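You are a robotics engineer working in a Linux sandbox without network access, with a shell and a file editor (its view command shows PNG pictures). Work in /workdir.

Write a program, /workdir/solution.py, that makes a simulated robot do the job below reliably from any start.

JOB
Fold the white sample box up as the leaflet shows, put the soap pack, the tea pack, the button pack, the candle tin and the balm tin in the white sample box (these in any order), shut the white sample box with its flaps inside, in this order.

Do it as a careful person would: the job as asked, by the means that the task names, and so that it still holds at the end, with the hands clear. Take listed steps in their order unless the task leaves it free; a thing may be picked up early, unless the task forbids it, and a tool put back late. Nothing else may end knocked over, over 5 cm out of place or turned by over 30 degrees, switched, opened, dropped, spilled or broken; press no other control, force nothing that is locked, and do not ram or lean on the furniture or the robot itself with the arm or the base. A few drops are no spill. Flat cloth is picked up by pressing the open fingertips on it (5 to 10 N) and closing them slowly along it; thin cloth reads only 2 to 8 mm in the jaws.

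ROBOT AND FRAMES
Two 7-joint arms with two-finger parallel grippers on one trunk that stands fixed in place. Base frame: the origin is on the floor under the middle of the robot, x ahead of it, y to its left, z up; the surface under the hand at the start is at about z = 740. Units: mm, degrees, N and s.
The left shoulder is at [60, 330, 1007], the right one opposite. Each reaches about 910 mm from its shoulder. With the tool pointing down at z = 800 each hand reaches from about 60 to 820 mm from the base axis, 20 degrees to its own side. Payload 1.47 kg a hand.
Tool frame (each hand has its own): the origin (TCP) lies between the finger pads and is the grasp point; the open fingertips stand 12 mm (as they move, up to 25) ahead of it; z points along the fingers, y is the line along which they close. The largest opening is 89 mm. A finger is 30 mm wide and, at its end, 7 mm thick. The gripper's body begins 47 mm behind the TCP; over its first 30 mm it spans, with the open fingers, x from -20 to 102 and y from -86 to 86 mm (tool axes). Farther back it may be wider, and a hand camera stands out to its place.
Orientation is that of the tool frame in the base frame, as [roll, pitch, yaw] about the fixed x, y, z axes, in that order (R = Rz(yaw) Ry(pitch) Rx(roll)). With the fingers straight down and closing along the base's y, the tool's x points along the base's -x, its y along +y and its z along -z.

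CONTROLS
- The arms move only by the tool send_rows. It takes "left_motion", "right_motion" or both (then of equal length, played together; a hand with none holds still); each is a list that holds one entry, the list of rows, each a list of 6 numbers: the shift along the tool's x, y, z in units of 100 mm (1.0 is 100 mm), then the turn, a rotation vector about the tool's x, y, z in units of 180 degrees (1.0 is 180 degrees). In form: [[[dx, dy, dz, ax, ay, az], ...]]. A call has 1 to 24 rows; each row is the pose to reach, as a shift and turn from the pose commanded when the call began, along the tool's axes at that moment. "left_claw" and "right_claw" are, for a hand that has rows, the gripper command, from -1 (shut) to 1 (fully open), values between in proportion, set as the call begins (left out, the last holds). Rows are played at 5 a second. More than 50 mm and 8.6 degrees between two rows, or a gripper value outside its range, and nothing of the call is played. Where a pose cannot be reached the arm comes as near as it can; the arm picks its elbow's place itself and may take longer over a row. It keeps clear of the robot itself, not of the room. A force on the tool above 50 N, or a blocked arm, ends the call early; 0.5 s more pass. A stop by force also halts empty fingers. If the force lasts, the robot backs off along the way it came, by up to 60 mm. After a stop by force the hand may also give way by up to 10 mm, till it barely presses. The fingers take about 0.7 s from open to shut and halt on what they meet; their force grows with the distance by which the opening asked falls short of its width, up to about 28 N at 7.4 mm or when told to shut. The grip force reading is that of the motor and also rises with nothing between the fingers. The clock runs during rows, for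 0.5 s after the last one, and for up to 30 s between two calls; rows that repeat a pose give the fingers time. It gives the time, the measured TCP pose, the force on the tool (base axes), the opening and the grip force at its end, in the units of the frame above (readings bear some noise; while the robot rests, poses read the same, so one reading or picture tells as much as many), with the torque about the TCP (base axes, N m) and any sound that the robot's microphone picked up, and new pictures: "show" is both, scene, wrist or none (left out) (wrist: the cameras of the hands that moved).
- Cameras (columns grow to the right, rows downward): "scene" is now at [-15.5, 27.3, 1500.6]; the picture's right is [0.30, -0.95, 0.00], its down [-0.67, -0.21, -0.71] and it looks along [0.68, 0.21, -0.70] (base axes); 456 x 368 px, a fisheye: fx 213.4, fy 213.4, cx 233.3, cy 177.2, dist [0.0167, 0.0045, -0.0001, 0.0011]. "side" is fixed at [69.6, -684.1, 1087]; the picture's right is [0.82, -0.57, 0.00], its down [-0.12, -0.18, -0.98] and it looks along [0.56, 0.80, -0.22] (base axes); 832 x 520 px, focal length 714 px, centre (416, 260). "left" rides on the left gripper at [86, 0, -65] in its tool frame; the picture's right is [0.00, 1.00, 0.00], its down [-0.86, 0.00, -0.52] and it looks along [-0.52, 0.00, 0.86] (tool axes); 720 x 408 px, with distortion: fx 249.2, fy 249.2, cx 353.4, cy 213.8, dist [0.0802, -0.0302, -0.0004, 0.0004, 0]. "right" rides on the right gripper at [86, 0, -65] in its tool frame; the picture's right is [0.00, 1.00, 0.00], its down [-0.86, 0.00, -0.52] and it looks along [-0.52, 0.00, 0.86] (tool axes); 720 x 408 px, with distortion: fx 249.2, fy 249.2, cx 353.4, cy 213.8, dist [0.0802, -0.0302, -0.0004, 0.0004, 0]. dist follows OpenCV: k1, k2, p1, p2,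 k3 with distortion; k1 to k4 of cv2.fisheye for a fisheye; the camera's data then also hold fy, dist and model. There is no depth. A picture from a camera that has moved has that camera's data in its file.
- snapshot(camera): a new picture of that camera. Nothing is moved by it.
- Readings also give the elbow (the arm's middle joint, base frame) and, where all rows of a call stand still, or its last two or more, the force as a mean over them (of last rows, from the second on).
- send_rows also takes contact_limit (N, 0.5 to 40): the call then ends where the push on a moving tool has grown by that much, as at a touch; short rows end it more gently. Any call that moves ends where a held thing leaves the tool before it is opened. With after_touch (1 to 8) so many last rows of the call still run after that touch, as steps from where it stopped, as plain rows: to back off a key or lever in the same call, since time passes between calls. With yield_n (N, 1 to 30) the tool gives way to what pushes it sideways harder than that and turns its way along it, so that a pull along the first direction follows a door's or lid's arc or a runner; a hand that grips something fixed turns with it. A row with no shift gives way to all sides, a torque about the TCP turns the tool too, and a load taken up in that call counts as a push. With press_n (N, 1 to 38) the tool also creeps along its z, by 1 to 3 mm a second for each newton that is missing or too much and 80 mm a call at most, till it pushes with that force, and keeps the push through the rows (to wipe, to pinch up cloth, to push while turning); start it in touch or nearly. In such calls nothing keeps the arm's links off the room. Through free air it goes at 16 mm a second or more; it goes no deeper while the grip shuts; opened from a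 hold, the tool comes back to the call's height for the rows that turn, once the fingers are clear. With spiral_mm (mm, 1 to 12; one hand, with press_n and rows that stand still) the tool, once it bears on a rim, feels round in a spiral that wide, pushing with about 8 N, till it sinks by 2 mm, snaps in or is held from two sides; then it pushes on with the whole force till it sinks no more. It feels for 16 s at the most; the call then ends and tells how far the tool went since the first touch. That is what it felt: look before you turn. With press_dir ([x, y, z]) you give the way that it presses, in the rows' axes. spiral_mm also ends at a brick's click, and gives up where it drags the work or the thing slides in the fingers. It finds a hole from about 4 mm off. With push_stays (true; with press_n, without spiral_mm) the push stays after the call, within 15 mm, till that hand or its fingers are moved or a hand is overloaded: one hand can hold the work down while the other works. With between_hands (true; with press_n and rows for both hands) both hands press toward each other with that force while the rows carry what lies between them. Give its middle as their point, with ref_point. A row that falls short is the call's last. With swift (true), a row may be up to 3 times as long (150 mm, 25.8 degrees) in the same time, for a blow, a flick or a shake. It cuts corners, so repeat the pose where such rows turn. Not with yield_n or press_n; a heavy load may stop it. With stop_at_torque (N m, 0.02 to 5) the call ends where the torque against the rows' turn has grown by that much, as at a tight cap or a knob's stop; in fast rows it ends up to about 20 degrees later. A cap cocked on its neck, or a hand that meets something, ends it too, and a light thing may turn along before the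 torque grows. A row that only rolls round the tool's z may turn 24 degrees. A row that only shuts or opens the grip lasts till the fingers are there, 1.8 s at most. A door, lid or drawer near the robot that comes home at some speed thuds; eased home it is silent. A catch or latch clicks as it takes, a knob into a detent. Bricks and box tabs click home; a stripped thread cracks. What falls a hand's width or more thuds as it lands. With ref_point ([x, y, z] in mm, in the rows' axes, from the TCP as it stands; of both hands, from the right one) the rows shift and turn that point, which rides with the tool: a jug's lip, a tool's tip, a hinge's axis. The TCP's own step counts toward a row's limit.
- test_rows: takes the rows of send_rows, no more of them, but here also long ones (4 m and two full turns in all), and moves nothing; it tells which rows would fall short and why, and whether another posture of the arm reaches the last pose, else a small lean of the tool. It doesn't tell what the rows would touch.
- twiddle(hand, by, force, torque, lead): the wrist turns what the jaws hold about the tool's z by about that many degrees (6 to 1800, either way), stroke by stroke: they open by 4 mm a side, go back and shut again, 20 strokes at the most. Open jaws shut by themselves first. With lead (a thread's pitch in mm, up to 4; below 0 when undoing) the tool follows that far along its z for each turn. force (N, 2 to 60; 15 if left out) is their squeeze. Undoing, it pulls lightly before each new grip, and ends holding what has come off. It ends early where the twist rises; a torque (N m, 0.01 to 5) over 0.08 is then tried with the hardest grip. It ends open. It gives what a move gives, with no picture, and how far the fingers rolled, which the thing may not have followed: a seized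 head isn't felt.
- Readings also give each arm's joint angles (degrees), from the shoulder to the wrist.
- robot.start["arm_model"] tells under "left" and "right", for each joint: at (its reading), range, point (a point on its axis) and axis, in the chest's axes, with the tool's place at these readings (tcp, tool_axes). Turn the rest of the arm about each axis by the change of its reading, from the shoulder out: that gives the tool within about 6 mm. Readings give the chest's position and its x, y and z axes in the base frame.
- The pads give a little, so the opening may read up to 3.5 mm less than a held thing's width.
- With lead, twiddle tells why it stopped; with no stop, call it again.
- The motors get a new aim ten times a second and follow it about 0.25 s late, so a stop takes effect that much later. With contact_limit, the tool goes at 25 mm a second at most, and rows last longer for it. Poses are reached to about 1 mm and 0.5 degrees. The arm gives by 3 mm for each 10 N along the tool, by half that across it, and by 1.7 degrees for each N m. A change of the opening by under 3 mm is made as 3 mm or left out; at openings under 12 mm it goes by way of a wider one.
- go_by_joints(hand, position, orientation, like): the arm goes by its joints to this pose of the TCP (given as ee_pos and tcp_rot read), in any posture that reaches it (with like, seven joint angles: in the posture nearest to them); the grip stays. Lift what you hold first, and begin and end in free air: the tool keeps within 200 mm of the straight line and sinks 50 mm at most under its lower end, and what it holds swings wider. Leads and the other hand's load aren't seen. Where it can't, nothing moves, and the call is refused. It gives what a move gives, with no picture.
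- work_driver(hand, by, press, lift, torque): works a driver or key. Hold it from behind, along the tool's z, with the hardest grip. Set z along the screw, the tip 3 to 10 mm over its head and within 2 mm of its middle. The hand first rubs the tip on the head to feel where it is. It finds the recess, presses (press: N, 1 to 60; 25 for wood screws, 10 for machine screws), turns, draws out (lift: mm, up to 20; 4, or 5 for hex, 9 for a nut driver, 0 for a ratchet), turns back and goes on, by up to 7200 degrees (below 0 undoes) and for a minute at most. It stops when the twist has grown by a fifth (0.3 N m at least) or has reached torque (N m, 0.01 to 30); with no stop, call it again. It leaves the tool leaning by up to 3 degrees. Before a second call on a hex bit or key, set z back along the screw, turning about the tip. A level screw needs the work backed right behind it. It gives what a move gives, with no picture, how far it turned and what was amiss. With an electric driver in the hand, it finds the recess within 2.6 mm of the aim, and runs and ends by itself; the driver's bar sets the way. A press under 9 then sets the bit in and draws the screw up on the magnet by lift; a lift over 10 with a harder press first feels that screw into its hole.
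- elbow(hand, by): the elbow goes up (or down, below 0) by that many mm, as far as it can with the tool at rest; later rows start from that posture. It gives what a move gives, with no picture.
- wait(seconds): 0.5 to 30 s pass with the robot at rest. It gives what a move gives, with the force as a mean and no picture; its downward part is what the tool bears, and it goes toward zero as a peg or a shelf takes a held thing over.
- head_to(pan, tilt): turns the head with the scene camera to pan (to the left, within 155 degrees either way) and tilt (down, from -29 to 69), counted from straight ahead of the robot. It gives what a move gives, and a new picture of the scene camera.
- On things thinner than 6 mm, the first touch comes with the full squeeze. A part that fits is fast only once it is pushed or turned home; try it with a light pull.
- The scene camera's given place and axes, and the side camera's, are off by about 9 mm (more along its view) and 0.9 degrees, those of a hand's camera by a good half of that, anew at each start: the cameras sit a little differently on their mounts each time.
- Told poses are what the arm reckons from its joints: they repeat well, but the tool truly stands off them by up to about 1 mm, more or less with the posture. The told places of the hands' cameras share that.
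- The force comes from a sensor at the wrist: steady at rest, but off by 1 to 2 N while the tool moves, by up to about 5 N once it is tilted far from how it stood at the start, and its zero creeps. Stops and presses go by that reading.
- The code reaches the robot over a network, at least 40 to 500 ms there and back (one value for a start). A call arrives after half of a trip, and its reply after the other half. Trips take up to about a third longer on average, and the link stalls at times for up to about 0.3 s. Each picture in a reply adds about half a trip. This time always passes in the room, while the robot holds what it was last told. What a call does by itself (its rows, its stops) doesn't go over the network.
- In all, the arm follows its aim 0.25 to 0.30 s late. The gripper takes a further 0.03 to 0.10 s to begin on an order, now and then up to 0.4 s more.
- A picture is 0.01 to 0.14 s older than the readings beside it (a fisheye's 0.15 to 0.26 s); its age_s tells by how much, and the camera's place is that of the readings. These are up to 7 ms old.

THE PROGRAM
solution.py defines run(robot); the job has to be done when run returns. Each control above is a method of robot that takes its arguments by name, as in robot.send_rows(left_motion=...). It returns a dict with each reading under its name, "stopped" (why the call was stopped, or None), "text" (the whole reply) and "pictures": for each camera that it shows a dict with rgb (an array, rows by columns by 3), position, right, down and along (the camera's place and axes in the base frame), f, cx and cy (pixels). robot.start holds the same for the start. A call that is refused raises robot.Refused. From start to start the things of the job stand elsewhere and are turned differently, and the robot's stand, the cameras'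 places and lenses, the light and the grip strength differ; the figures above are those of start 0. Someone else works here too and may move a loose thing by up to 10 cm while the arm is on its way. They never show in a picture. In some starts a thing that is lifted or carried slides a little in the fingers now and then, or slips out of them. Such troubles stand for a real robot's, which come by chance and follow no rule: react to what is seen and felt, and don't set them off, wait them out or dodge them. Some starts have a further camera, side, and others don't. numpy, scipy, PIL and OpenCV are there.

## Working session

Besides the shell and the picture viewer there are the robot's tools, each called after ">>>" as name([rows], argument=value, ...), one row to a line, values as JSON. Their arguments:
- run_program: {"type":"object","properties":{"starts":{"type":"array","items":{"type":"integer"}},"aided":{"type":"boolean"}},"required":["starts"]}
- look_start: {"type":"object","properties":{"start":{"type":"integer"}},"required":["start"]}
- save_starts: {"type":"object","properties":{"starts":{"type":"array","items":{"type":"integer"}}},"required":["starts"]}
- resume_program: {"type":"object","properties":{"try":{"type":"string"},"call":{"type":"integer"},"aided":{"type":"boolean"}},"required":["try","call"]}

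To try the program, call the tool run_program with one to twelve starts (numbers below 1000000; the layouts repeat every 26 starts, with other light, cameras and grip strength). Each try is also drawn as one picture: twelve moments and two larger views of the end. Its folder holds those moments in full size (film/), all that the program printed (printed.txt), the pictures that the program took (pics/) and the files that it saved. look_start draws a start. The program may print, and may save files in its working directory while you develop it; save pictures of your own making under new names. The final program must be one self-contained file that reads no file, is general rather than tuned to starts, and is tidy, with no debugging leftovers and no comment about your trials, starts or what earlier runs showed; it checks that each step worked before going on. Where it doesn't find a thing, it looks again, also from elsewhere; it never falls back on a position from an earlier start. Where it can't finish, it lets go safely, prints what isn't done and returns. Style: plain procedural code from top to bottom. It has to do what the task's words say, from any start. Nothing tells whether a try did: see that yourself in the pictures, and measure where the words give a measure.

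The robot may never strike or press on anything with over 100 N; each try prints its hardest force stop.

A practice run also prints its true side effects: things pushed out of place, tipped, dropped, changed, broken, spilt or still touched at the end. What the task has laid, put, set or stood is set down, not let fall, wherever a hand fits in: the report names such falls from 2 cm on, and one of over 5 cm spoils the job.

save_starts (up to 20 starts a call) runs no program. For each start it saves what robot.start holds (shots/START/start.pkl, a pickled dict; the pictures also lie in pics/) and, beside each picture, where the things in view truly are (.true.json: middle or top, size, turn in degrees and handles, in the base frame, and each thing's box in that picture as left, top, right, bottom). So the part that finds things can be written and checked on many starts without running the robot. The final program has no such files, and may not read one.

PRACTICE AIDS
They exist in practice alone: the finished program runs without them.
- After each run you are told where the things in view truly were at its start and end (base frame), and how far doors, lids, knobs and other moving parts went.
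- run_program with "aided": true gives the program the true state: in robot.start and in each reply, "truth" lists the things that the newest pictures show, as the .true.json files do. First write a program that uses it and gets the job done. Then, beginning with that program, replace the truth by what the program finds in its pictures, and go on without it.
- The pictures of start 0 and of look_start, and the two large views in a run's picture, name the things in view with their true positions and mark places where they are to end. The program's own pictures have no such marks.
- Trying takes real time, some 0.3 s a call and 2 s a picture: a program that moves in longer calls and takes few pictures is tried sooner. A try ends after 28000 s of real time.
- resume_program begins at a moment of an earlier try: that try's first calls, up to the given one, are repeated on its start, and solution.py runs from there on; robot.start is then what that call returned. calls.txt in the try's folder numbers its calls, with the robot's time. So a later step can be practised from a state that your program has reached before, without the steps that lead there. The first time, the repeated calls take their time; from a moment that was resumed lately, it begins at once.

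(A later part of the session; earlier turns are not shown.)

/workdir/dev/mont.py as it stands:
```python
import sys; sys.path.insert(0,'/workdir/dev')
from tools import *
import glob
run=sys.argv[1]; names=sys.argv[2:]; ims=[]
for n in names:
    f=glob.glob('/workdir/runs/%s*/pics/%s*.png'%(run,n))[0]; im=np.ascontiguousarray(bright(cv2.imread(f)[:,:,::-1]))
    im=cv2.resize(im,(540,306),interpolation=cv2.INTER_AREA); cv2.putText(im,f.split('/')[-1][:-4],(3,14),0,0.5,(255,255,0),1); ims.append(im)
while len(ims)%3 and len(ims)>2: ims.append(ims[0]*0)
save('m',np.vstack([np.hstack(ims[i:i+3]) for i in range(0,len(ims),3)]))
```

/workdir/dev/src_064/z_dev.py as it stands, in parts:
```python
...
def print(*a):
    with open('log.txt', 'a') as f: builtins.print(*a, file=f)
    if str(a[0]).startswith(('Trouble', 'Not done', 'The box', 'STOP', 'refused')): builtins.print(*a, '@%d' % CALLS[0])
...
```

>>> run_program(starts=[40,44,45], aided=true)

```text
start 40: the program ran to its end; ended at 1043 s after 536 calls; force stops 0; side effects: none; picture: runs/071_start40/film.png
truly, at the start (base frame, mm): white sample box middle [556.0, 205.0, 741.0], turned 22.0 degrees; soap pack middle [476.0, -149.0, 749.0], turned -93.0 degrees; white sample box inside top [556.0, 206.0, 743.0], turned 22.0 degrees; tea pack middle [551.0, -76.0, 749.0], turned -80.0 degrees; button pack middle [422.0, -25.0, 748.0], turned -128.0 degrees; candle tin middle [785.0, -98.0, 749.0], turned -62.0 degrees; balm tin middle [370.0, -113.0, 749.0], turned 70.0 degrees; white sample box left side middle [451.0, 163.0, 741.0], turned to -0.0 degrees (shut 90.0, open 0.0); white sample box left front ear middle [490.0, 68.0, 741.0], turned to -0.0 degrees (shut 90.0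, open 0.0); white sample box left back ear middle [413.0, 258.0, 741.0], turned to 0.0 degrees (shut 90.0, open 0.0); white sample box front wall middle [595.0, 109.0, 741.0], turned to -0.0 degrees (shut 90.0, open 0.0); white sample box back wall middle [518.0, 301.0, 741.0], turned to -0.0 degrees (shut 90.0, open 0.0); white sample box wall top middle [606.0, 81.0, 741.0], turned to -0.0 degrees (shut 90.0, open 0.0); white sample box left lid wing middle [385.0, 357.0, 741.0], turned to 0.0 degrees (shut 90.0, open 0.0); white sample box inner wall middle [617.0, 54.0, 741.0], turned to -0.0 degrees (shut 90.0, open 0.0); white sample box lid middle [482.0, 392.0, 741.0], turned to 0.0 degrees (shut 90.0, open 0.0)
truly, at the end (base frame, mm): white sample box middle [471.0, -138.0, 741.0], turned 1.0 degrees; soap pack middle [417.0, -162.0, 752.0], turned -89.0 degrees; white sample box inside top [471.0, -136.0, 743.0], turned 1.0 degrees; tea pack middle [525.0, -159.0, 752.0], turned -88.0 degrees; button pack middle [466.0, -159.0, 751.0], turned -179.0 degrees; candle tin middle [435.0, -103.0, 752.0], turned -70.0 degrees; balm tin middle [502.0, -100.0, 752.0], turned 34.0 degrees; white sample box wall top middle [473.0, -211.0, 795.0], turned to 88.5 degrees (shut 90.0, open 0.0); white sample box lid flap middle [472.0, -203.0, 775.0], turned to 88.3 degrees (shut 90.0, open 0.0); white sample box right front ear middle [530.0, -210.0, 768.0], turned to 89.6 degrees (shut 90.0, open 0.0); white sample box front wall middle [473.0, -214.0, 768.0], turned to 89.5 degrees (shut 90.0, open 0.0); white sample box inner wall middle [473.0, -207.0, 769.0], turned to 90.7 degrees (shut 90.0, open 0.0); white sample box lid middle [471.0, -130.0, 796.0],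 turned to 91.3 degrees (shut 90.0, open 0.0); white sample box left front ear middle [415.0, -212.0, 768.0], turned to 89.6 degrees (shut 90.0, open 0.0); white sample box right lid wing middle [552.0, -132.0, 776.0], turned to 90.9 degrees (shut 90.0, open 0.0); white sample box right side middle [558.0, -136.0, 768.0], turned to 89.5 degrees (shut 90.0, open 0.0)
truly, parts that move: white sample box left side turns from 90 (shut) to 0 (open) degrees: -0 at the start, -0 to 148.1 on the way, 89.5 at the end; white sample box left front ear turns from 90 (shut) to 0 (open) degrees: -0 at the start, -33.5 to 153.3 on the way, 89.6 at the end; white sample box left back ear turns from 90 (shut) to 0 (open) degrees: 0 at the start, -33.5 to 152.3 on the way, 90 at the end; white sample box front wall turns from 90 (shut) to 0 (open) degrees: -0 at the start, -0 to 90 on the way, 89.5 at the end; white sample box back wall turns from 90 (shut) to 0 (open) degrees: -0 at the start, -0.2 to 90.5 on the way, 87.5 at the end; white sample box wall top turns from 90 (shut) to 0 (open) degrees: -0 at the start, -0 to 97.4 on the way, 88.5 at the end; white sample box left lid wing turns from 90 (shut) to 0 (open) degrees: 0 at the start, 0 to 149.7 on the way, 89 at the end; white sample box inner wall turns from 90 (shut) to 0 (open) degrees: -0 at the start, -0 to 107.8 on the way, 90.7 at the end
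solution.py:370: RuntimeWarning: invalid value encountered in divide
  beyond = rim + 2 * slack * (rim - middle) / np.linalg.norm(rim - middle, axis=1, keepdims=True)
The box is folded, packed and shut. @536

start 44: the program ran to its end; ended at 1095 s after 558 calls; force stops 0; side effects: none; picture: runs/071_start44/film.png
truly, at the start (base frame, mm): white sample box middle [491.0, 38.0, 741.0], turned -40.0 degrees; soap pack middle [433.0, -183.0, 749.0], turned -141.0 degrees; white sample box inside top [492.0, 39.0, 743.0], turned -40.0 degrees; tea pack middle [479.0, -310.0, 749.0], turned -139.0 degrees; button pack middle [763.0, -80.0, 748.0], turned -161.0 degrees; candle tin middle [593.0, -217.0, 749.0], turned 36.0 degrees; balm tin middle [681.0, -173.0, 749.0], turned 55.0 degrees; white sample box left side middle [404.0, 111.0, 741.0], turned to -0.0 degrees (shut 90.0, open 0.0); white sample box left back ear middle [470.0, 189.0, 741.0], turned to 0.0 degrees (shut 90.0, open 0.0); white sample box back wall middle [557.0, 117.0, 741.0], turned to -0.0 degrees (shut 90.0, open 0.0); white sample box left front ear middle [338.0, 32.0, 741.0], turned to -0.0 degrees (shut 90.0, open 0.0); white sample box front wall middle [424.0, -41.0, 741.0], turned to -0.0 degrees (shut 90.0, open 0.0); white sample box wall top middle [405.0, -64.0, 741.0], turned to -0.0 degrees (shut 90.0, open 0.0); white sample box right side middle [577.0, -35.0, 741.0], turned to -0.0 degrees (shut 90.0, open 0.0); white sample box left lid wing middle [544.0, 260.0, 741.0], turned to 0.0 degrees (shut 90.0, open 0.0); white sample box lid middle [620.0, 192.0, 741.0], turned to 0.0 degrees (shut 90.0, open 0.0)
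truly, at the end (base frame, mm): white sample box middle [469.0, -137.0, 741.0], turned 0.0 degrees; soap pack middle [415.0, -160.0, 752.0], turned 90.0 degrees; white sample box inside top [469.0, -136.0, 743.0], turned 0.0 degrees; tea pack middle [524.0, -161.0, 752.0], turned 90.0 degrees; button pack middle [467.0, -160.0, 751.0], turned -180.0 degrees; candle tin middle [435.0, -101.0, 752.0], turned 11.0 degrees; balm tin middle [501.0, -101.0, 752.0], turned 38.0 degrees; white sample box wall top middle [469.0, -211.0, 795.0], turned to 89.0 degrees (shut 90.0, open 0.0); white sample box right front ear middle [526.0, -211.0, 768.0], turned to 89.6 degrees (shut 90.0, open 0.0); white sample box lid flap middle [469.0, -203.0, 776.0], turned to 88.4 degrees (shut 90.0, open 0.0); white sample box front wall middle [469.0, -214.0, 768.0], turned to 89.5 degrees (shut 90.0, open 0.0); white sample box inner wall middle [469.0, -207.0, 768.0], turned to 90.2 degrees (shut 90.0, open 0.0); white sample box lid middle [469.0, -130.0, 796.0], turned to 91.1 degrees (shut 90.0, open 0.0); white sample box left front ear middle [411.0, -211.0, 768.0], turned to 89.6 degrees (shut 90.0, open 0.0); white sample box right lid wing middle [550.0, -134.0, 776.0], turned to 91.6 degrees (shut 90.0, open 0.0); white sample box right side middle [555.0, -138.0, 768.0], turned to 89.5 degrees (shut 90.0, open 0.0)
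truly, parts that move: white sample box left side turns from 90 (shut) to 0 (open) degrees: -0 at the start, -0 to 149.1 on the way, 89.5 at the end; white sample box left back ear turns from 90 (shut) to 0 (open) degrees: 0 at the start, -37.8 to 153.7 on the way, 90 at the end; white sample box back wall turns from 90 (shut) to 0 (open) degrees: -0 at the start, -0.4 to 90.5 on the way, 87.5 at the end; white sample box left front ear turns from 90 (shut) to 0 (open) degrees: -0 at the start, -37.9 to 151.5 on the way, 89.6 at the end; white sample box front wall turns from 90 (shut) to 0 (open) degrees: -0 at the start, -0 to 90 on the way, 89.5 at the end; white sample box wall top turns from 90 (shut) to 0 (open) degrees: -0 at the start, -0 to 96.7 on the way, 89 at the end; white sample box right side turns from 90 (shut) to 0 (open) degrees: -0 at the start, -0 to 145 on the way, 89.5 at the end; white sample box left lid wing turns from 90 (shut) to 0 (open) degrees: 0 at the start, 0 to 149.8 on the way, 88.9 at the end
STOP @278 stopped in row 3 (right hand): the held thing left the tool; the commanded pose is now the measured one @278
STOP @281 stopped in row 3 (right hand): the held thing left the tool; the commanded pose is now the measured one @281
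STOP @424 stopped in row 8 (right hand): the held thing left the tool; the commanded pose is now the measured one @424
STOP @438 stopped in row 6 (right hand): the held thing left the tool; the commanded pose is now the measured one @438
The box is folded, packed and shut. @558

start 45: the program ran to its end; ended at 159 s after 106 calls; force stops 0; side effects: none; picture: runs/071_start45/film.png
truly, at the start (base frame, mm): white sample box middle [512.0, 206.0, 741.0], turned 79.0 degrees; soap pack middle [614.0, -21.0, 749.0], turned 106.0 degrees; white sample box inside top [510.0, 206.0, 743.0], turned 79.0 degrees; tea pack middle [721.0, -146.0, 749.0], turned -15.0 degrees; button pack middle [856.0, -34.0, 748.0], turned -15.0 degrees; candle tin middle [710.0, 9.0, 749.0], turned -138.0 degrees; balm tin middle [511.0, -23.0, 749.0], turned -115.0 degrees; white sample box back wall middle [410.0, 226.0, 741.0], turned to -0.0 degrees (shut 90.0, open 0.0); white sample box left back ear middle [389.0, 115.0, 741.0], turned to 0.0 degrees (shut 90.0, open 0.0); white sample box lid middle [314.0, 245.0, 741.0], turned to -0.0 degrees (shut 90.0, open 0.0); white sample box left side middle [490.0, 95.0, 741.0], turned to -0.0 degrees (shut 90.0, open 0.0); white sample box left lid wing middle [291.0, 146.0, 741.0], turned to 0.0 degrees (shut 90.0, open 0.0); white sample box right back ear middle [433.0, 337.0, 741.0], turned to 0.0 degrees (shut 90.0, open 0.0); white sample box right side middle [534.0, 317.0, 741.0], turned to -0.0 degrees (shut 90.0, open 0.0); white sample box right lid wing middle [331.0, 346.0, 741.0], turned to 0.0 degrees (shut 90.0, open 0.0); white sample box front wall middle [613.0, 186.0, 741.0], turned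 to -0.0 degrees (shut 90.0, open 0.0)
truly, at the end (base frame, mm): white sample box middle [512.0, 206.0, 741.0], turned 79.0 degrees; soap pack middle [602.0, -293.0, 749.0], turned 81.0 degrees; white sample box inside top [510.0, 206.0, 743.0], turned 79.0 degrees; tea pack middle [694.0, -405.0, 760.0], turned -38.0 degrees; button pack middle [856.0, -34.0, 748.0], turned -15.0 degrees; candle tin middle [576.0, -400.0, 749.0], turned -173.0 degrees; balm tin middle [683.0, -364.0, 749.0], turned -139.0 degrees; white sample box right side middle [534.0, 317.0, 741.0], turned to -0.0 degrees (shut 90.0, open 0.0); white sample box right back ear middle [433.0, 337.0, 741.0], turned to 0.0 degrees (shut 90.0, open 0.0); white sample box right front ear middle [634.0, 297.0, 741.0], turned to -0.0 degrees (shut 90.0, open 0.0); white sample box right lid wing middle [331.0, 346.0, 741.0], turned to 0.0 degrees (shut 90.0, open 0.0); white sample box back wall middle [410.0, 226.0, 741.0], turned to -0.0 degrees (shut 90.0, open 0.0); white sample box front wall middle [613.0, 186.0, 741.0], turned to -0.0 degrees (shut 90.0, open 0.0); white sample box wall top middle [642.0, 180.0, 741.0], turned to -0.0 degrees (shut 90.0, open 0.0); white sample box lid middle [314.0, 245.0, 741.0], turned to -0.0 degrees (shut 90.0, open 0.0); white sample box inner wall middle [671.0, 174.0, 741.0], turned to -0.0 degrees (shut 90.0, open 0.0)
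truly, parts that move: white sample box back wall turns from 90 (shut) to 0 (open) degrees: -0 at the start, -0 to -0 on the way, -0 at the end; white sample box left back ear turns from 90 (shut) to 0 (open) degrees: 0 at the start, 0 to 0 on the way, 0 at the end; white sample box lid turns from 90 (shut) to 0 (open) degrees: -0 at the start, -0 to -0 on the way, -0 at the end; white sample box left side turns from 90 (shut) to 0 (open) degrees: -0 at the start, -0 to -0 on the way, -0 at the end; white sample box left lid wing turns from 90 (shut) to 0 (open) degrees: 0 at the start, 0 to 0 on the way, 0 at the end; white sample box right back ear turns from 90 (shut) to 0 (open) degrees: 0 at the start, 0 to 0 on the way, 0 at the end; white sample box right side turns from 90 (shut) to 0 (open) degrees: -0 at the start, -0 to -0 on the way, -0 at the end; white sample box right lid wing turns from 90 (shut) to 0 (open) degrees: 0 at the start, 0 to 0 on the way, 0 at the end
STOP @29 stopped in row 3 (right hand): the held thing left the tool; the commanded pose is now the measured one @29
Trouble: the button pack lies out of reach @68
Trouble: the button pack lies out of reach @85
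Trouble: the button pack lies out of reach @102
Not done: making room for folding, laying the blank within reach, measuring the blank, folding the sides up, folding the ears in, squaring the sides, rolling the front wall over the ears, making room for the lid, folding the lid's wings and flap, raising the back wall, packing the five things, shutting the box @106
```

```bash
cd /workdir/runs; cat 071_start45/log.txt | cut -c1-160; echo; sed -n '/== pack/,/== shut/p' 071_start44/log.txt | cut -c1-160;  sed -n '/== look/,/== bring/p' 071_start40/log.txt | cut -c1-160; sed -n '/== pack/,/== shut/p' 071_start40/log.txt | cut -c1-160
```

```text
== look_round @0 t=0 cpu 1
box [512.3 198.2  79.7] 0.62 err [ 0.3 -7.8  0.7]  @16
soap p [624.   -3.  106.6] 1.00 err [10.  18.   0.6] @17
tea pa [ 733.  -134.   -15.5] 1.00 err [12.  12.  -0.5] @17
button [876.  -16.6 -15.6] 1.00 err [20.  17.4 -0.6] @17
candle [723.2  29.6   4.7] 1.00 err [13.2 20.6 -0. ] @17
balm t [514.7 -39.9 -35.7] 1.00 err [  3.7 -16.9   0. ] @17
table 739.9 238.0 -546.0
== clear_the_ground @17 t=26 cpu 4
balm t [505.3 -23.7  -5. ] 1.00 err [-5.7 -0.7 -0. ] right 39 0 45 @21
held 44.5
STOP @29 stopped in row 3 (right hand): the held thing left the tool; the commanded pose is now the measured one
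tea pa [ 715.1 -141.2  -15.2] 0.92 err [-5.9  4.8 -0.2] right -15 0 44 @35
held 43.2
  set down 18.14 [-0.3 -0.7  0.5]
soap p [615.6 -28.9 106.5] 1.00 err [ 1.6 -7.9  0.5] right 107 0 40 @48
held 40.3
  set down 0.97 [-0.5 -0.2 -0.3]
candle [703.6   7.8  -3.5] 1.00 err [-6.4 -1.2 -0. ] right 35 15 45 @60
held 44.5
  set down -0.14 [-0.2 -0.  -0.2]
Trouble: the button pack lies out of reach
lost [512.1 198.2  79.7] 0.56
box [512.1 198.2  79.7] 0.56 err [ 0.1 -7.8  0.7]  @85
Trouble: the button pack lies out of reach
lost [512.3 198.3  79.7] 0.54
box [512.3 198.3  79.7] 0.54 err [ 0.3 -7.7  0.7]  @102
Trouble: the button pack lies out of reach
Not done: making room for folding, laying the blank within reach, measuring the blank, folding the sides up, folding the ears in, squaring the sides, rolling th

== pack @394 t=808 cpu 23
box [ 466.5 -137.     0.2] 0.99 err [-0.5 -1.   0.2]  @397
soap p [ 571.7 -400.4  189.3] 1.00 err [ 0.7 -0.4 -0.7] right 9 0 40 @401
held 40.0
  set down 1.37 [-0.3 -0.6  0.9]
box [ 466.3 -136.9   -0.1] 0.97 err [-1.7 -0.9 -0.1]  @413
soap p [ 429.  -159.6   90. ] 0.87 err [-1.  -0.6 -0. ] @415
tea pa [ 480.4 -309.    40.4] 0.83 err [ 1.4  1.  -0.6] right 39 0 44 @419
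held 43.2
STOP @424 stopped in row 8 (right hand): the held thing left the tool; the commanded pose is now the measured one
tea pa [ 483.9 -300.6    8.5] 1.00 err [ 0.9  0.4 -0.5] right 5 0 44 @432
held 43.2
STOP @438 stopped in row 6 (right hand): the held thing left the tool; the commanded pose is now the measured one
tea pa [ 502.5 -262.2   90.1] 0.83 err [-0.5 -0.2  0.1] right -90 0 44 @446
held 43.2
  set down 0.84 [-0.   0.1 -0.6]
box [ 467.6 -136.9    0.3] 0.95 err [-0.4 -0.9  0.3]  @457
tea pa [ 501.7 -162.1   88.7] 0.79 err [-0.3 -2.1 -1.3] @459
button [ 402.9 -400.6  167.5] 0.85 err [0.9 0.4 0.5] right -13 0 36 @471
held 35.5
  set down -0.11 [-0.5  0.3  0.3]
box [ 465.9 -136.6   -0.1] 0.98 err [-2.1 -0.6 -0.1]  @482
button [ 464.6 -161.4   -0.2] 0.70 err [-0.4 -2.4 -1.2] @484
candle [ 690.9 -399.3    3.1] 0.99 err [-0.1  0.7 -0. ] right -84 0 45 @488
held 44.8
  set down 1.44 [0.1 0.2 0.3]
box [ 465.9 -136.7   -0.3] 0.90 err [-2.1 -0.7 -0.3]  @499
candle [433.4 -97.8  18.2] 0.55 err [-0.6  2.2  0. ] @501
balm t [ 689.4 -299.9   -4. ] 0.78 err [-0.6 -0.9 -0. ] right -85 0 45 @505
held 44.8
  set down 0.14 [ 0.2  0.  -0.3]
box [ 466.1 -136.8   -0.2] 0.97 err [-1.9 -0.8 -0.2]  @516
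balm t [500.1 -94.7   0.2] 0.65 err [ 0.1  4.3 -0. ] @518
soap p [ 413.5 -159.2   90.5] 0.44 err [-0.5 -0.2  0.5] @520
tea pa [ 524.3 -161.4   89.8] 0.48 err [ 1.3 -1.4 -0.2] @522
button [ 464.6 -161.1  180.3] 0.68 err [-0.4 -2.1 -0.7] @524
candle [433.1 -97.9  33.3] 0.53 err [-0.9  2.1  0. ] @526
balm t [499.8 -95.2   8.2] 0.63 err [-0.2  3.8 -0. ] @528
== shut @528 t=1018 cpu 29
== look_round @0 t=0 cpu 1
box [558.3 198.5  21.8] 0.79 err [ 2.3 -6.5 -0.2]  @17
soap p [ 482.5 -147.9   85.6] 1.00 err [ 6.5  1.1 -1.4] @18
tea pa [551.9 -60.   96.6] 1.00 err [ 0.9 16.  -3.4] @18
button [436.5 -36.3 142.2] 1.00 err [ 14.5 -11.3 -89.8] @18
candle [786.8 -98.3 -23.6] 1.00 err [ 1.8 -0.3  0. ] @18
balm t [ 381.9 -115.4    0.3] 1.00 err [11.9 -2.4 -0. ] @18
table 739.0 184.0 -594.0
== clear_the_ground @18 t=26 cpu 4
balm t [ 372.3 -108.5    0.6] 0.52 err [ 2.3  4.5 -0. ] right 30 0 45 @22
held 44.8
  set down -0.16 [-0.1 -0.1  0.5]
soap p [ 474.9 -146.1   86.7] 0.81 err [-1.1  2.9 -0.3] right 86 0 40 @34
held 39.9
  set down 0.07 [-0.4 -0.   0.3]
tea pa [549.  -72.1 100.2] 0.68 err [-2.   3.9  0.2] right 97 0 44 @46
held 43.0
  set down 0.24 [-0.4 -0.1  0.5]
button [425.  -25.3  52.6] 0.42 err [ 3.  -0.3  0.6] right -38 0 36 @58
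button [419.7 -25.   51.7] 0.67 err [-2.3 -0.  -0.3] right 53 0 36 @62
held 35.7
  set down -0.11 [-0.2 -0.2  0.4]
candle [785.7 -95.  -34.9] 0.70 err [0.7 3.  0. ] right 21 15 45 @74
held 44.8
  set down 1.36 [-0.9 -0.2  1. ]
soap p [ 691.4 -397.    55.9] 1.00 err [ 0.4  5.  -1.1] @85
tea pa [ 576.1 -305.2   75.5] 1.00 err [ 6.1 -1.2 -0.5] @85
button [ 575.5 -393.9  183.3] 1.00 err [ 3.5  5.1 -0.7] @85
candle [ 475.6 -295.6   11.1] 1.00 err [7.6 3.4 0. ] @85
balm t [ 687.  -299.3   19.8] 1.00 err [ 1.   0.7 -0. ] @85
== bring_blank @85 t=146 cpu 11
== pack @400 t=808 cpu 22
box [ 467.3 -136.7    1. ] 1.00 err [-0.7  1.3 -0. ]  @403
soap p [ 690.3 -400.3   56.8] 0.91 err [-0.7  1.7 -0.2] right -124 0 40 @407
held 39.9
  set down 1.47 [-0.9 -0.5  1.5]
box [ 466.2 -137.4    1.1] 0.99 err [-1.8 -0.4  0.1]  @418
soap p [ 431.  -160.7   91.2] 0.88 err [-1.   0.3  0.2] @420
tea pa [ 570.  -303.8   76.1] 1.00 err [-0.   0.2  0.1] right -104 0 44 @424
held 43.0
  set down 0.14 [-0.9 -0.3  0.8]
box [ 467.1 -137.     1. ] 0.98 err [-1.9  0.   0. ]  @435
tea pa [ 501.5 -160.2   88.9] 0.79 err [-1.5 -1.2 -2.1] @437
button [ 573.3 -398.     3.7] 0.83 err [ 1.3  1.  -0.3] right 3 0 36 @449
held 35.7
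  set down 0.79 [-0.6 -0.5  0.9]
box [ 466.8 -136.8    1. ] 0.93 err [-2.2  0.2 -0. ]  @460
button [ 462.  -159.3   -0.3] 0.52 err [-2.  -0.3 -1.3] @462
candle [ 467.5 -296.7    0.8] 0.99 err [-0.5  2.3  0. ] right -94 0 45 @466
held 44.8
  set down 0.74 [-1.2 -0.2  1.5]
box [ 466.9 -137.     1. ] 0.95 err [-2.1 -0.   0. ]  @477
candle [ 433.2 -101.     4.7] 0.60 err [0.2 1.  0. ] @479
balm t [ 685.9 -299.2  -16.5] 0.80 err [-0.1  0.8 -0. ] right -85 0 45 @483
held 44.8
  set down 0.34 [-1.2 -0.4  0.9]
box [ 466.9 -136.8    1. ] 0.93 err [-2.1  0.2 -0. ]  @494
balm t [499.6 -95.1  -5. ] 0.70 err [-0.4  4.9 -0. ] @496
soap p [ 414.5 -159.3   91.5] 0.39 err [-0.5  1.7  0.5] @498
tea pa [ 524.6 -159.3   91.1] 0.46 err [ 1.6 -0.3  0.1] @500
button [ 462.3 -159.2  179.7] 0.50 err [-1.7 -0.2 -1.3] @502
candle [431.6 -95.4  13.6] 0.53 err [-1.4  6.6  0. ] @504
balm t [499.7 -94.2  23.8] 0.63 err [-0.3  5.8 -0. ] @506
== shut @506 t=966 cpu 26
```

```bash
cd /workdir/runs; sed -n 18,48p 071_start45/calls.txt | tr '\n' ';'; ls 071_start45/pics/*.png | xargs -n1 basename | tr '\n' ' '; echo; python3 - <<'E'
a=[l.split() for l in open('070_start44/calls.txt')]
print(' '.join(x[0]+':'+x[1] for x in a if x[3]=='go_by_joints'))
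a=[l.split() for l in open('071_start44/calls.txt')]
print(' '.join(x[0]+':'+x[1] for x in a if x[3]=='go_by_joints'))
E
grep '==' 071_start44/log.txt; ls 070_start44/pics/*.png | xargs -n1 basename | tr '\n' ' ' | sed 's/.png//g'
```

```text
18 32.3 s send_rows;19 35.1 s go_by_joints;20 36.5 s send_rows;21 36.6 s snapshot;22 38.2 s send_rows;23 40.1 s send_rows;24 41.8 s send_rows;25 43.0 s send_rows;26 47.0 s send_rows;27 48.3 s send_rows;28 49.2 s go_by_joints;29 50.6 s send_rows;30 53.4 s go_by_joints;31 53.5 s snapshot;32 56.4 s send_rows;33 58.7 s go_by_joints;34 60.0 s send_rows;35 60.2 s snapshot;36 61.8 s send_rows;37 63.7 s send_rows;38 65.5 s send_rows;39 66.7 s send_rows;40 69.7 s send_rows;41 70.8 s send_rows;42 71.9 s send_rows;43 73.5 s send_rows;44 74.8 s send_rows;45 76.7 s send_rows;46 79.6 s go_by_joints;47 80.9 s send_rows;48 81.1 s snapshot;000_left.png 000_right.png 000_scene.png 000_side.png 007_right.png 008_scene.png 015_left.png 016_right.png 017_scene.png 018_left.png 019_right.png 020_scene.png 025_right.png 038_right.png 043_right.png 060_right.png 075_right.png 096_left.png 097_right.png 103_left.png 104_right.png 105_scene.png 115_left.png 116_right.png 122_left.png 123_right.png 124_scene.png 
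2:6.6 4:13.3 12:26.8 20:36.1 32:54.6 44:73.9 56:94.0 68:116.3 71:119.6 82:141.5 84:144.9 88:148.3 98:170.9 100:175.7 105:183.4 115:201.0 117:206.1 122:212.7 141:241.7 143:246.6 148:254.2 155:265.7 157:271.3 164:282.5 166:291.1 168:295.2 216:409.2 326:659.4 361:746.0 405:851.9 424:884.6 450:927.7 467:956.4 484:983.9 494:999.5 497:1003.0 543:1105.0 545:1107.7
2:6.7 4:13.5 12:26.6 20:36.7 32:55.6 44:74.9 56:95.0 68:117.0 71:120.3 81:143.0 83:147.9 88:155.9 98:173.3 100:178.3 105:185.1 115:200.4 117:205.3 122:213.1 129:224.8 131:230.4 138:241.5 140:249.7 142:253.9 193:370.6 317:622.6 354:710.1 399:816.2 417:846.7 427:862.9 430:867.7 441:884.8 444:888.4 469:927.3 486:956.5 503:985.8 554:1091.6 556:1094.3
== look_round @0 t=0 cpu 1
== clear_the_ground @18 t=27 cpu 4
== bring_blank @69 t=117 cpu 9
== calibrate @120 t=205 cpu 15
== fold_sides @138 t=242 cpu 17
== fold_ears @190 t=359 cpu 19
== square_sides @245 t=502 cpu 20
== fold_front @251 t=514 cpu 21
== tray_to_the_right @306 t=600 cpu 21
== fold_lid_flaps @315 t=615 cpu 22
== raise_back @371 t=747 cpu 23
== pack @394 t=808 cpu 23
== shut @528 t=1018 cpu 29
== end @558 t=1094 cpu 30
000_left 000_right 000_scene 000_side 007_right 008_scene 017_left 018_right 019_scene 020_left 021_right 022_scene 027_right 042_right 057_right 072_right 086_right 105_left 106_right 119_left 124_left 125_right 126_scene 138_left 143_left 144_right 145_scene 156_left 166_left 172_left 173_right 174_scene 177_left 179_left 182_left 187_right 189_right 192_right 200_left 201_right 218_right 219_left 230_right 231_left 248_left 249_right 266_left 267_right 280_left 281_right 294_left 295_right 308_left 309_right 314_left 315_right 358_right 359_left 367_right 368_left 387_left 388_right 404_right 405_left 424_left 425_right 437_left 438_right 449_right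 452_right 456_right 470_right 472_right 476_right 488_right 491_right 503_right 514_right 516_right 520_right 532_right 534_right 538_right 547_right 551_right 563_right 565_right 567_right 569_right 571_right 573_right 575_right 594_left 595_right 
```

```bash
cd /workdir/runs; sed -n 66,100p 070_start44/calls.txt | tr '\n' ';'; echo; sed -n 66,100p 071_start44/calls.txt | tr '\n' ';'; echo; sed -n '/== bring/,/== fold_sides/p' 071_start44/log.txt | cut -c1-160; python3 ../dev/mont.py 071_start45 025 038 043 060 075 097; cp ../v/m.png ../v/m1.png; python3 ../dev/mont.py 070_start44 020 021 086 105 106 119
```

```text
66 112.3 s send_rows;67 113.8 s send_rows;68 116.3 s go_by_joints;69 116.5 s snapshot;70 118.5 s send_rows;71 119.6 s go_by_joints;72 124.7 s send_rows;73 126.3 s send_rows;74 128.1 s send_rows;75 129.5 s send_rows;76 131.0 s send_rows;77 132.6 s send_rows;78 133.8 s send_rows;79 135.3 s send_rows;80 139.1 s send_rows;81 140.3 s send_rows;82 141.5 s go_by_joints;83 142.8 s send_rows;84 144.9 s go_by_joints;85 145.2 s snapshot;86 145.6 s snapshot;87 147.2 s send_rows;88 148.3 s go_by_joints;89 153.6 s send_rows;90 155.2 s send_rows;91 157.1 s send_rows;92 158.4 s send_rows;93 162.8 s send_rows;94 164.2 s send_rows;95 167.7 s send_rows;96 168.0 s snapshot;97 169.8 s send_rows;98 170.9 s go_by_joints;99 172.1 s send_rows;100 175.7 s go_by_joints;
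66 113.1 s send_rows;67 114.6 s send_rows;68 117.0 s go_by_joints;69 117.2 s snapshot;70 119.2 s send_rows;71 120.3 s go_by_joints;72 125.5 s send_rows;73 127.1 s send_rows;74 129.1 s send_rows;75 130.5 s send_rows;76 134.8 s send_rows;77 136.2 s send_rows;78 139.8 s send_rows;79 140.1 s snapshot;80 141.9 s send_rows;81 143.0 s go_by_joints;82 144.3 s send_rows;83 147.9 s go_by_joints;84 148.1 s snapshot;85 148.6 s snapshot;86 149.0 s snapshot;87 152.1 s send_rows;88 155.9 s go_by_joints;89 157.5 s send_rows;90 159.4 s send_rows;91 160.8 s send_rows;92 162.6 s send_rows;93 166.7 s send_rows;94 168.1 s send_rows;95 170.0 s send_rows;96 170.3 s snapshot;97 172.2 s send_rows;98 173.3 s go_by_joints;99 174.6 s send_rows;100 178.3 s go_by_joints;
== bring_blank @69 t=117 cpu 9
lost [609.2  -9.9  -1.8] 0.57
box [620.2 137.7 175.5] 0.55 err [  8.2 133.7 176.5]  @86
lost [501.7 146.6 180.8] 0.22
box [518.7  35.7   1.1] 0.89 err [-0.3  0.7  0.1]  @103
lost [483.2   4.5  -0.1] 0.59
box [485.9  21.4   1.5] 0.88 err [ 0.9  1.4 -0.5]  @120
== calibrate @120 t=205 cpu 15
box [484.8  18.8   1.4] 0.94 err [-0.2 -1.2 -0.6]  @138
mounts [  1.5   5.7 -11.8  -0.3   0.1   0.4] [-3.8 -2.1 -6.  -0.   0.3 -0.2]
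== fold_sides @138 t=242 cpu 17
```

View /workdir/v/m1.png

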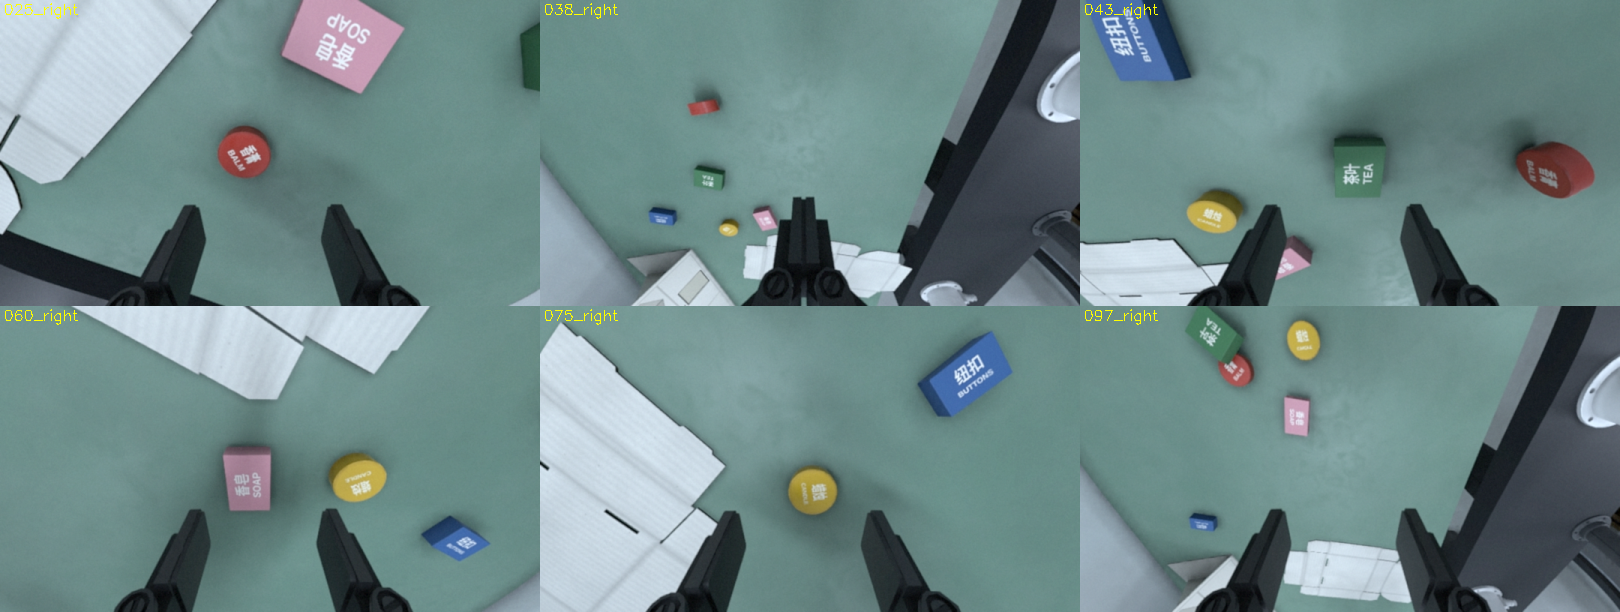

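View /workdir/v/m.png

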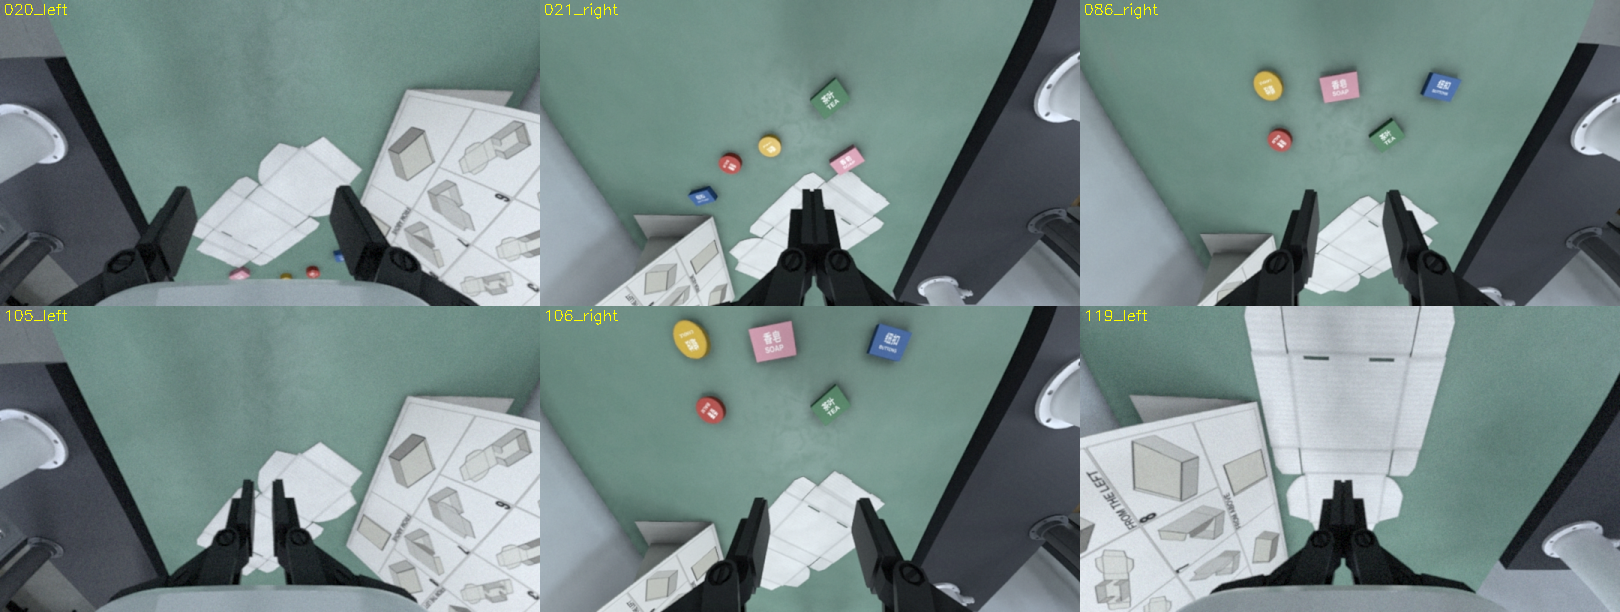

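```bash
cd /workdir; cat > solution.py <<'E'
def run(robot):
    print(robot.start['text'][:1200])
    for c in ('scene', 'side', 'left', 'right'):
        try: robot.snapshot(camera=c)
        except Exception as e: print(c, e)
E
```

```text
(no output)
```

>>> resume_program(try="070_start44", call=76)

```text
start 44: the program ran to its end; ended at 133 s after 4 calls; force stops 1, the hardest at 50 N; side effects: none; picture: runs/072_start44/film.png
truly, at the start (base frame, mm): white sample box middle [491.0, 38.0, 741.0], turned -40.0 degrees; soap pack middle [433.0, -183.0, 749.0], turned -141.0 degrees; white sample box inside top [492.0, 39.0, 743.0], turned -40.0 degrees; tea pack middle [479.0, -310.0, 749.0], turned -139.0 degrees; button pack middle [763.0, -80.0, 748.0], turned -161.0 degrees; candle tin middle [593.0, -217.0, 749.0], turned 36.0 degrees; balm tin middle [681.0, -173.0, 749.0], turned 55.0 degrees; white sample box left side middle [404.0, 111.0, 741.0], turned to -0.0 degrees (shut 90.0, open 0.0); white sample box left back ear middle [470.0, 189.0, 741.0], turned to 0.0 degrees (shut 90.0, open 0.0); white sample box back wall middle [557.0, 117.0, 741.0], turned to -0.0 degrees (shut 90.0, open 0.0); white sample box left front ear middle [338.0, 32.0, 741.0], turned to -0.0 degrees (shut 90.0, open 0.0); white sample box front wall middle [424.0, -41.0, 741.0], turned to -0.0 degrees (shut 90.0, open 0.0); white sample box wall top middle [405.0, -64.0, 741.0], turned to -0.0 degrees (shut 90.0, open 0.0); white sample box right side middle [577.0, -35.0, 741.0], turned to -0.0 degrees (shut 90.0, open 0.0); white sample box left lid wing middle [544.0, 260.0, 741.0], turned to 0.0 degrees (shut 90.0, open 0.0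); white sample box lid middle [620.0, 192.0, 741.0], turned to 0.0 degrees (shut 90.0, open 0.0)
truly, at the end (base frame, mm): white sample box middle [502.0, 31.0, 742.0], turned -36.0 degrees; soap pack middle [572.0, -400.0, 749.0], turned -170.0 degrees; white sample box inside top [503.0, 32.0, 743.0], turned -36.0 degrees; tea pack middle [479.0, -310.0, 749.0], turned -139.0 degrees; button pack middle [400.0, -399.0, 748.0], turned 167.0 degrees; candle tin middle [691.0, -400.0, 749.0], turned 17.0 degrees; balm tin middle [691.0, -300.0, 749.0], turned 44.0 degrees; white sample box left front ear middle [351.0, 14.0, 742.0], turned to 0.1 degrees (shut 90.0, open 0.0); white sample box inner wall middle [407.0, -101.0, 742.0], turned to 0.0 degrees (shut 90.0, open 0.0); white sample box wall top middle [424.0, -77.0, 741.0], turned to 0.0 degrees (shut 90.0, open 0.0); white sample box front wall middle [442.0, -53.0, 742.0], turned to -0.0 degrees (shut 90.0, open 0.0); white sample box left side middle [411.0, 97.0, 742.0], turned to 0.0 degrees (shut 90.0, open 0.0); white sample box right front ear middle [533.0, -119.0, 742.0], turned to 0.0 degrees (shut 90.0, open 0.0); white sample box left back ear middle [471.0, 180.0, 742.0], turned to 0.0 degrees (shut 90.0, open 0.0); white sample box right side middle [594.0, -36.0, 742.0], turned to 0.0 degrees (shut 90.0, open 0.0); white sample box back wall middle [563.0, 114.0, 742.0], turned to -0.0 degrees (shut 90.0, open 0.0)
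truly, parts that move: white sample box left side turns from 90 (shut) to 0 (open) degrees: -0 at the start, -0 to -0 on the way, 0 at the end; white sample box left back ear turns from 90 (shut) to 0 (open) degrees: 0 at the start, 0 to 0 on the way, 0 at the end; white sample box back wall turns from 90 (shut) to 0 (open) degrees: -0 at the start, -0 to -0 on the way, -0 at the end; white sample box left front ear turns from 90 (shut) to 0 (open) degrees: -0 at the start, -0 to 0.1 on the way, 0.1 at the end; white sample box front wall turns from 90 (shut) to 0 (open) degrees: -0 at the start, -0 to -0 on the way, -0 at the end; white sample box wall top turns from 90 (shut) to 0 (open) degrees: -0 at the start, -0 to -0 on the way, 0 at the end; white sample box right side turns from 90 (shut) to 0 (open) degrees: -0 at the start, -0 to -0 on the way, 0 at the end; white sample box left lid wing turns from 90 (shut) to 0 (open) degrees: 0 at the start, 0 to 0 on the way, 0 at the end
time_s: 131.0
left_ee_pos: [327.2, -43.9, 764.4]
left_tcp_rot: [-180.0, 0.2, -33.5]
left_force: [-0.3, -0.1, 0.2]
left_torque: [0.03, -0.04, 0.01]
left_gripper_width: 0.0
left_finger_force: 22.1
left_joint angles: [39.0, 19.5, 14.9, 130.6, -9.3, 31.0, 27.6]
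left_elbow: [164.9, 227.7, 1266.0]
right_ee_pos: [519.9, -300.1, 1024.0]
right_tcp_rot: [-179.9, -0.1, -90.1]
right_force: [0.1, 0.0, -0.2]
right_torque: [-0.02, 0.01, -0.01]
right_gripper_width: 43.5
right_finger_force: 0.0
right_joint angles: [0.9, -3.5, 2.8, 111.4, 0.0, 71.9, 93.8]
right_elbow: [94.9, -326.9, 1302.9]
left joints allow a turn about the tool's z of: [240.0, -200.0]
chest position: [-0.1, -0.1, 1007.0]
chest axes: [[1.0, 0.0, 0.0], [0.0, 1.0, 0.0], [0.0, 0.0, 1.0]]
head pan, tilt: [-18.0, 57.5]
stops so far: 1, the hardest at 50 N
stopped in row 4 (left hand): the force on the tool passed its limit at 50 N (the readings are from after the stop); the commanded pose is now the measured one
```

```bash
cd /workdir/runs; ls 072_start44/pics; python3 - <<'E'
import cv2, numpy as np, glob
fs=sorted(glob.glob('072_start44/pics/*.png'))[-4:]
ims=[cv2.imread(f) for f in fs]; print(fs)
ims=[cv2.resize(i,(800,int(800*i.shape[0]/i.shape[1]))) for i in ims]
H=max(i.shape[0] for i in ims); ims=[np.pad(i,((0,H-i.shape[0]),(0,0),(0,0))) for i in ims]
while len(ims)<4: ims.append(ims[0]*0)
cv2.imwrite('../v/m.png',np.vstack([np.hstack(ims[:2]),np.hstack(ims[2:])]))
E
```

```text
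097_scene.json
097_scene.png
098_side.json
098_side.png
099_left.json
099_left.png
100_right.json
100_right.png
['072_start44/pics/097_scene.png', '072_start44/pics/098_side.png', '072_start44/pics/099_left.png', '072_start44/pics/100_right.png']
```

View /workdir/v/m.png

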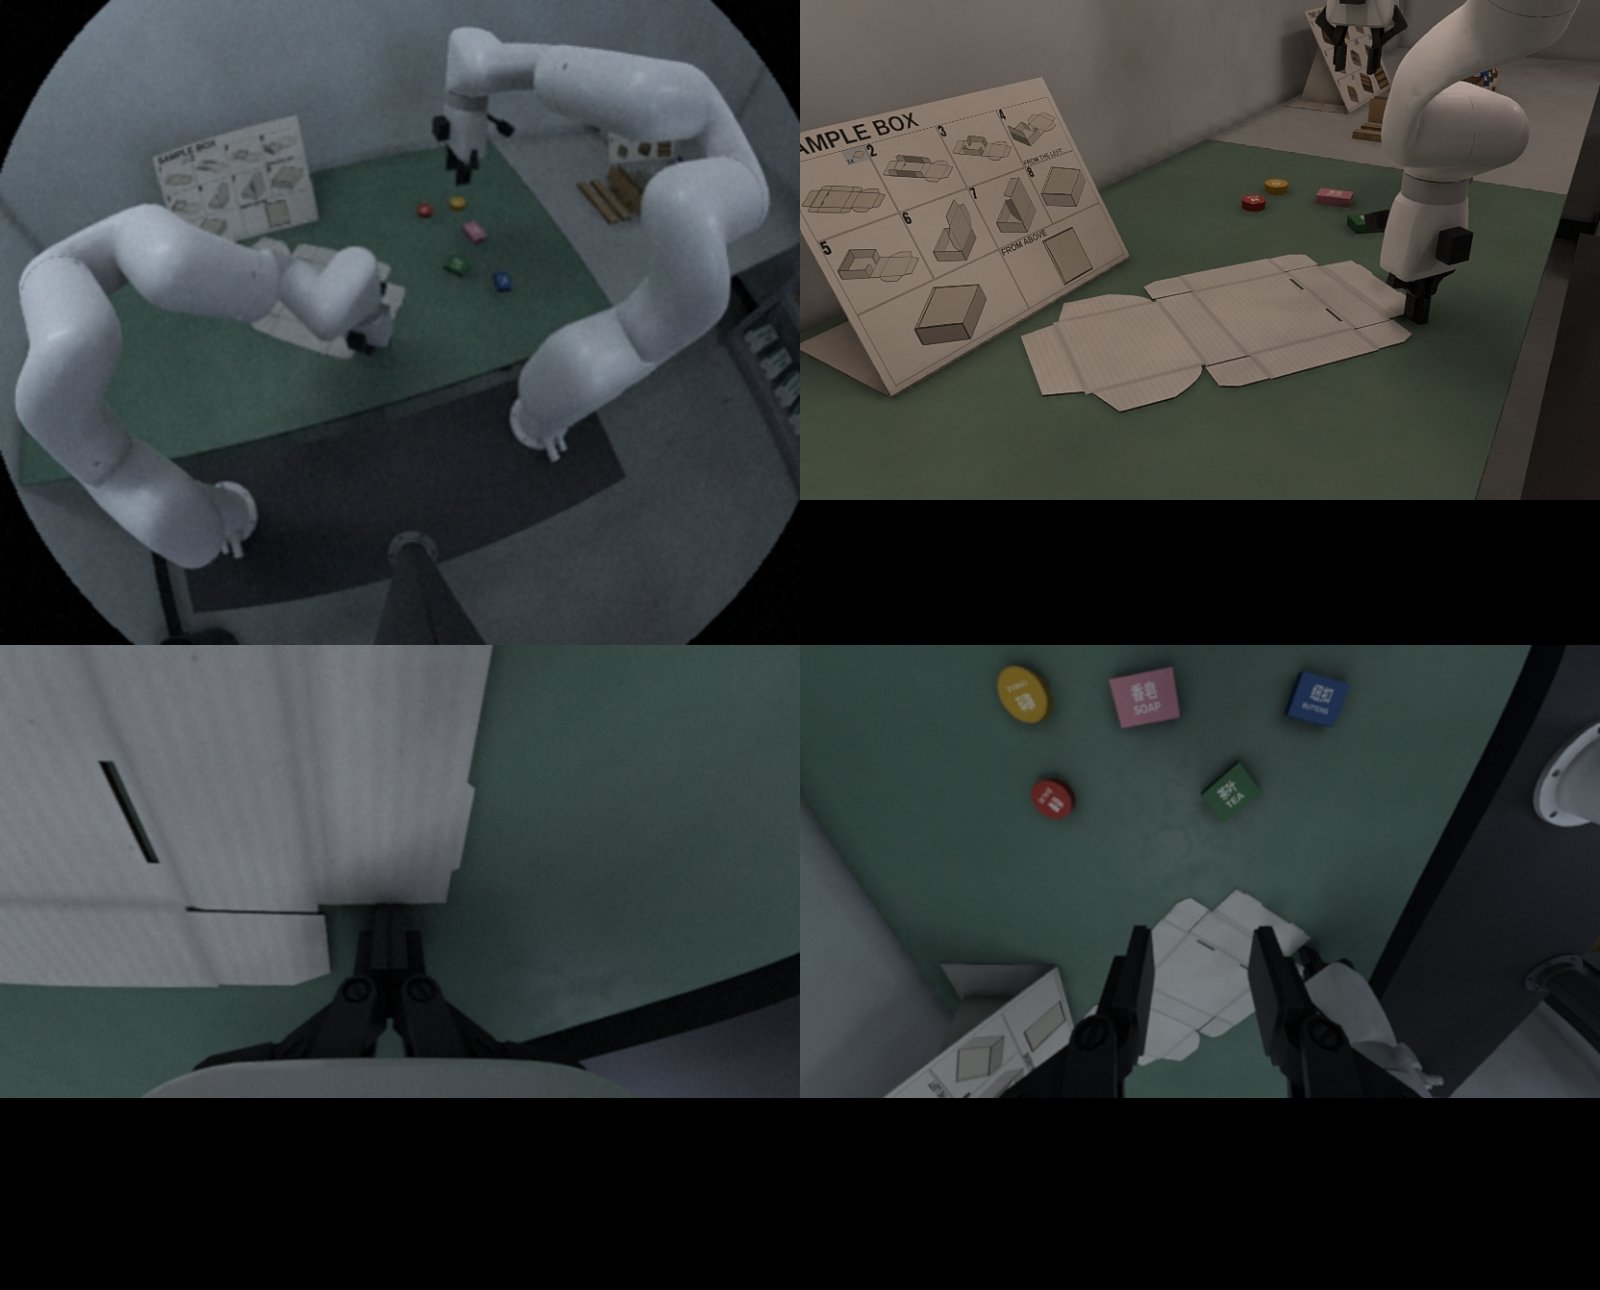

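```bash
cd /workdir/runs; python3 - <<'E'
import cv2, numpy as np
im=cv2.imread('072_start44/pics/098_side.png')
src=np.float32([[-40,150],[252,80],[343,265],[95,412]])
H=cv2.getPerspectiveTransform(src,np.float32([[0,0],[1400,0],[1400,950],[0,950]]))
o=cv2.warpPerspective(im,H,(1400,950),flags=cv2.INTER_CUBIC); o=np.clip(o.astype(float)*1.8,0,255).astype(np.uint8)
cv2.imwrite('../v/m.png',o)
E
ls ../v | head -40; grep -A12 '== raise_back' 071_start44/log.txt | cut -c1-170
```

```text
a.png
all.png
leaf0.png
left0.png
m.png
m1.png
o.png
scene0.png
side0.png
== raise_back @371 t=747 cpu 23
gap 120 @378
  lifted 3.2 l [  0.1 167.  180. ] F[1. 2. 0.] r [  0.7 -23.1   8.7] F[0. 0. 9.] 
gap 121 @380
  seen back [     0.  -6061.  -4932. -10291.]
back 16
  upright l [ -0.6  77.2 167.2] F[ 0.  1. -0.] r [  1.  -23.2   8.5] F[-1. -1. 12.] 
box [ 465.5 -136.9   -0.1] 1.00 err [-1.5 -0.9 -0.1]  @394
  seen back [ -274.     0. -1192. -2095.  -353. -1237. -2294.]
back 36
== pack @394 t=808 cpu 23
box [ 466.5 -137.     0.2] 0.99 err [-0.5 -1.   0.2]  @397
soap p [ 571.7 -400.4  189.3] 1.00 err [ 0.7 -0.4 -0.7] right 9 0 40 @401
```

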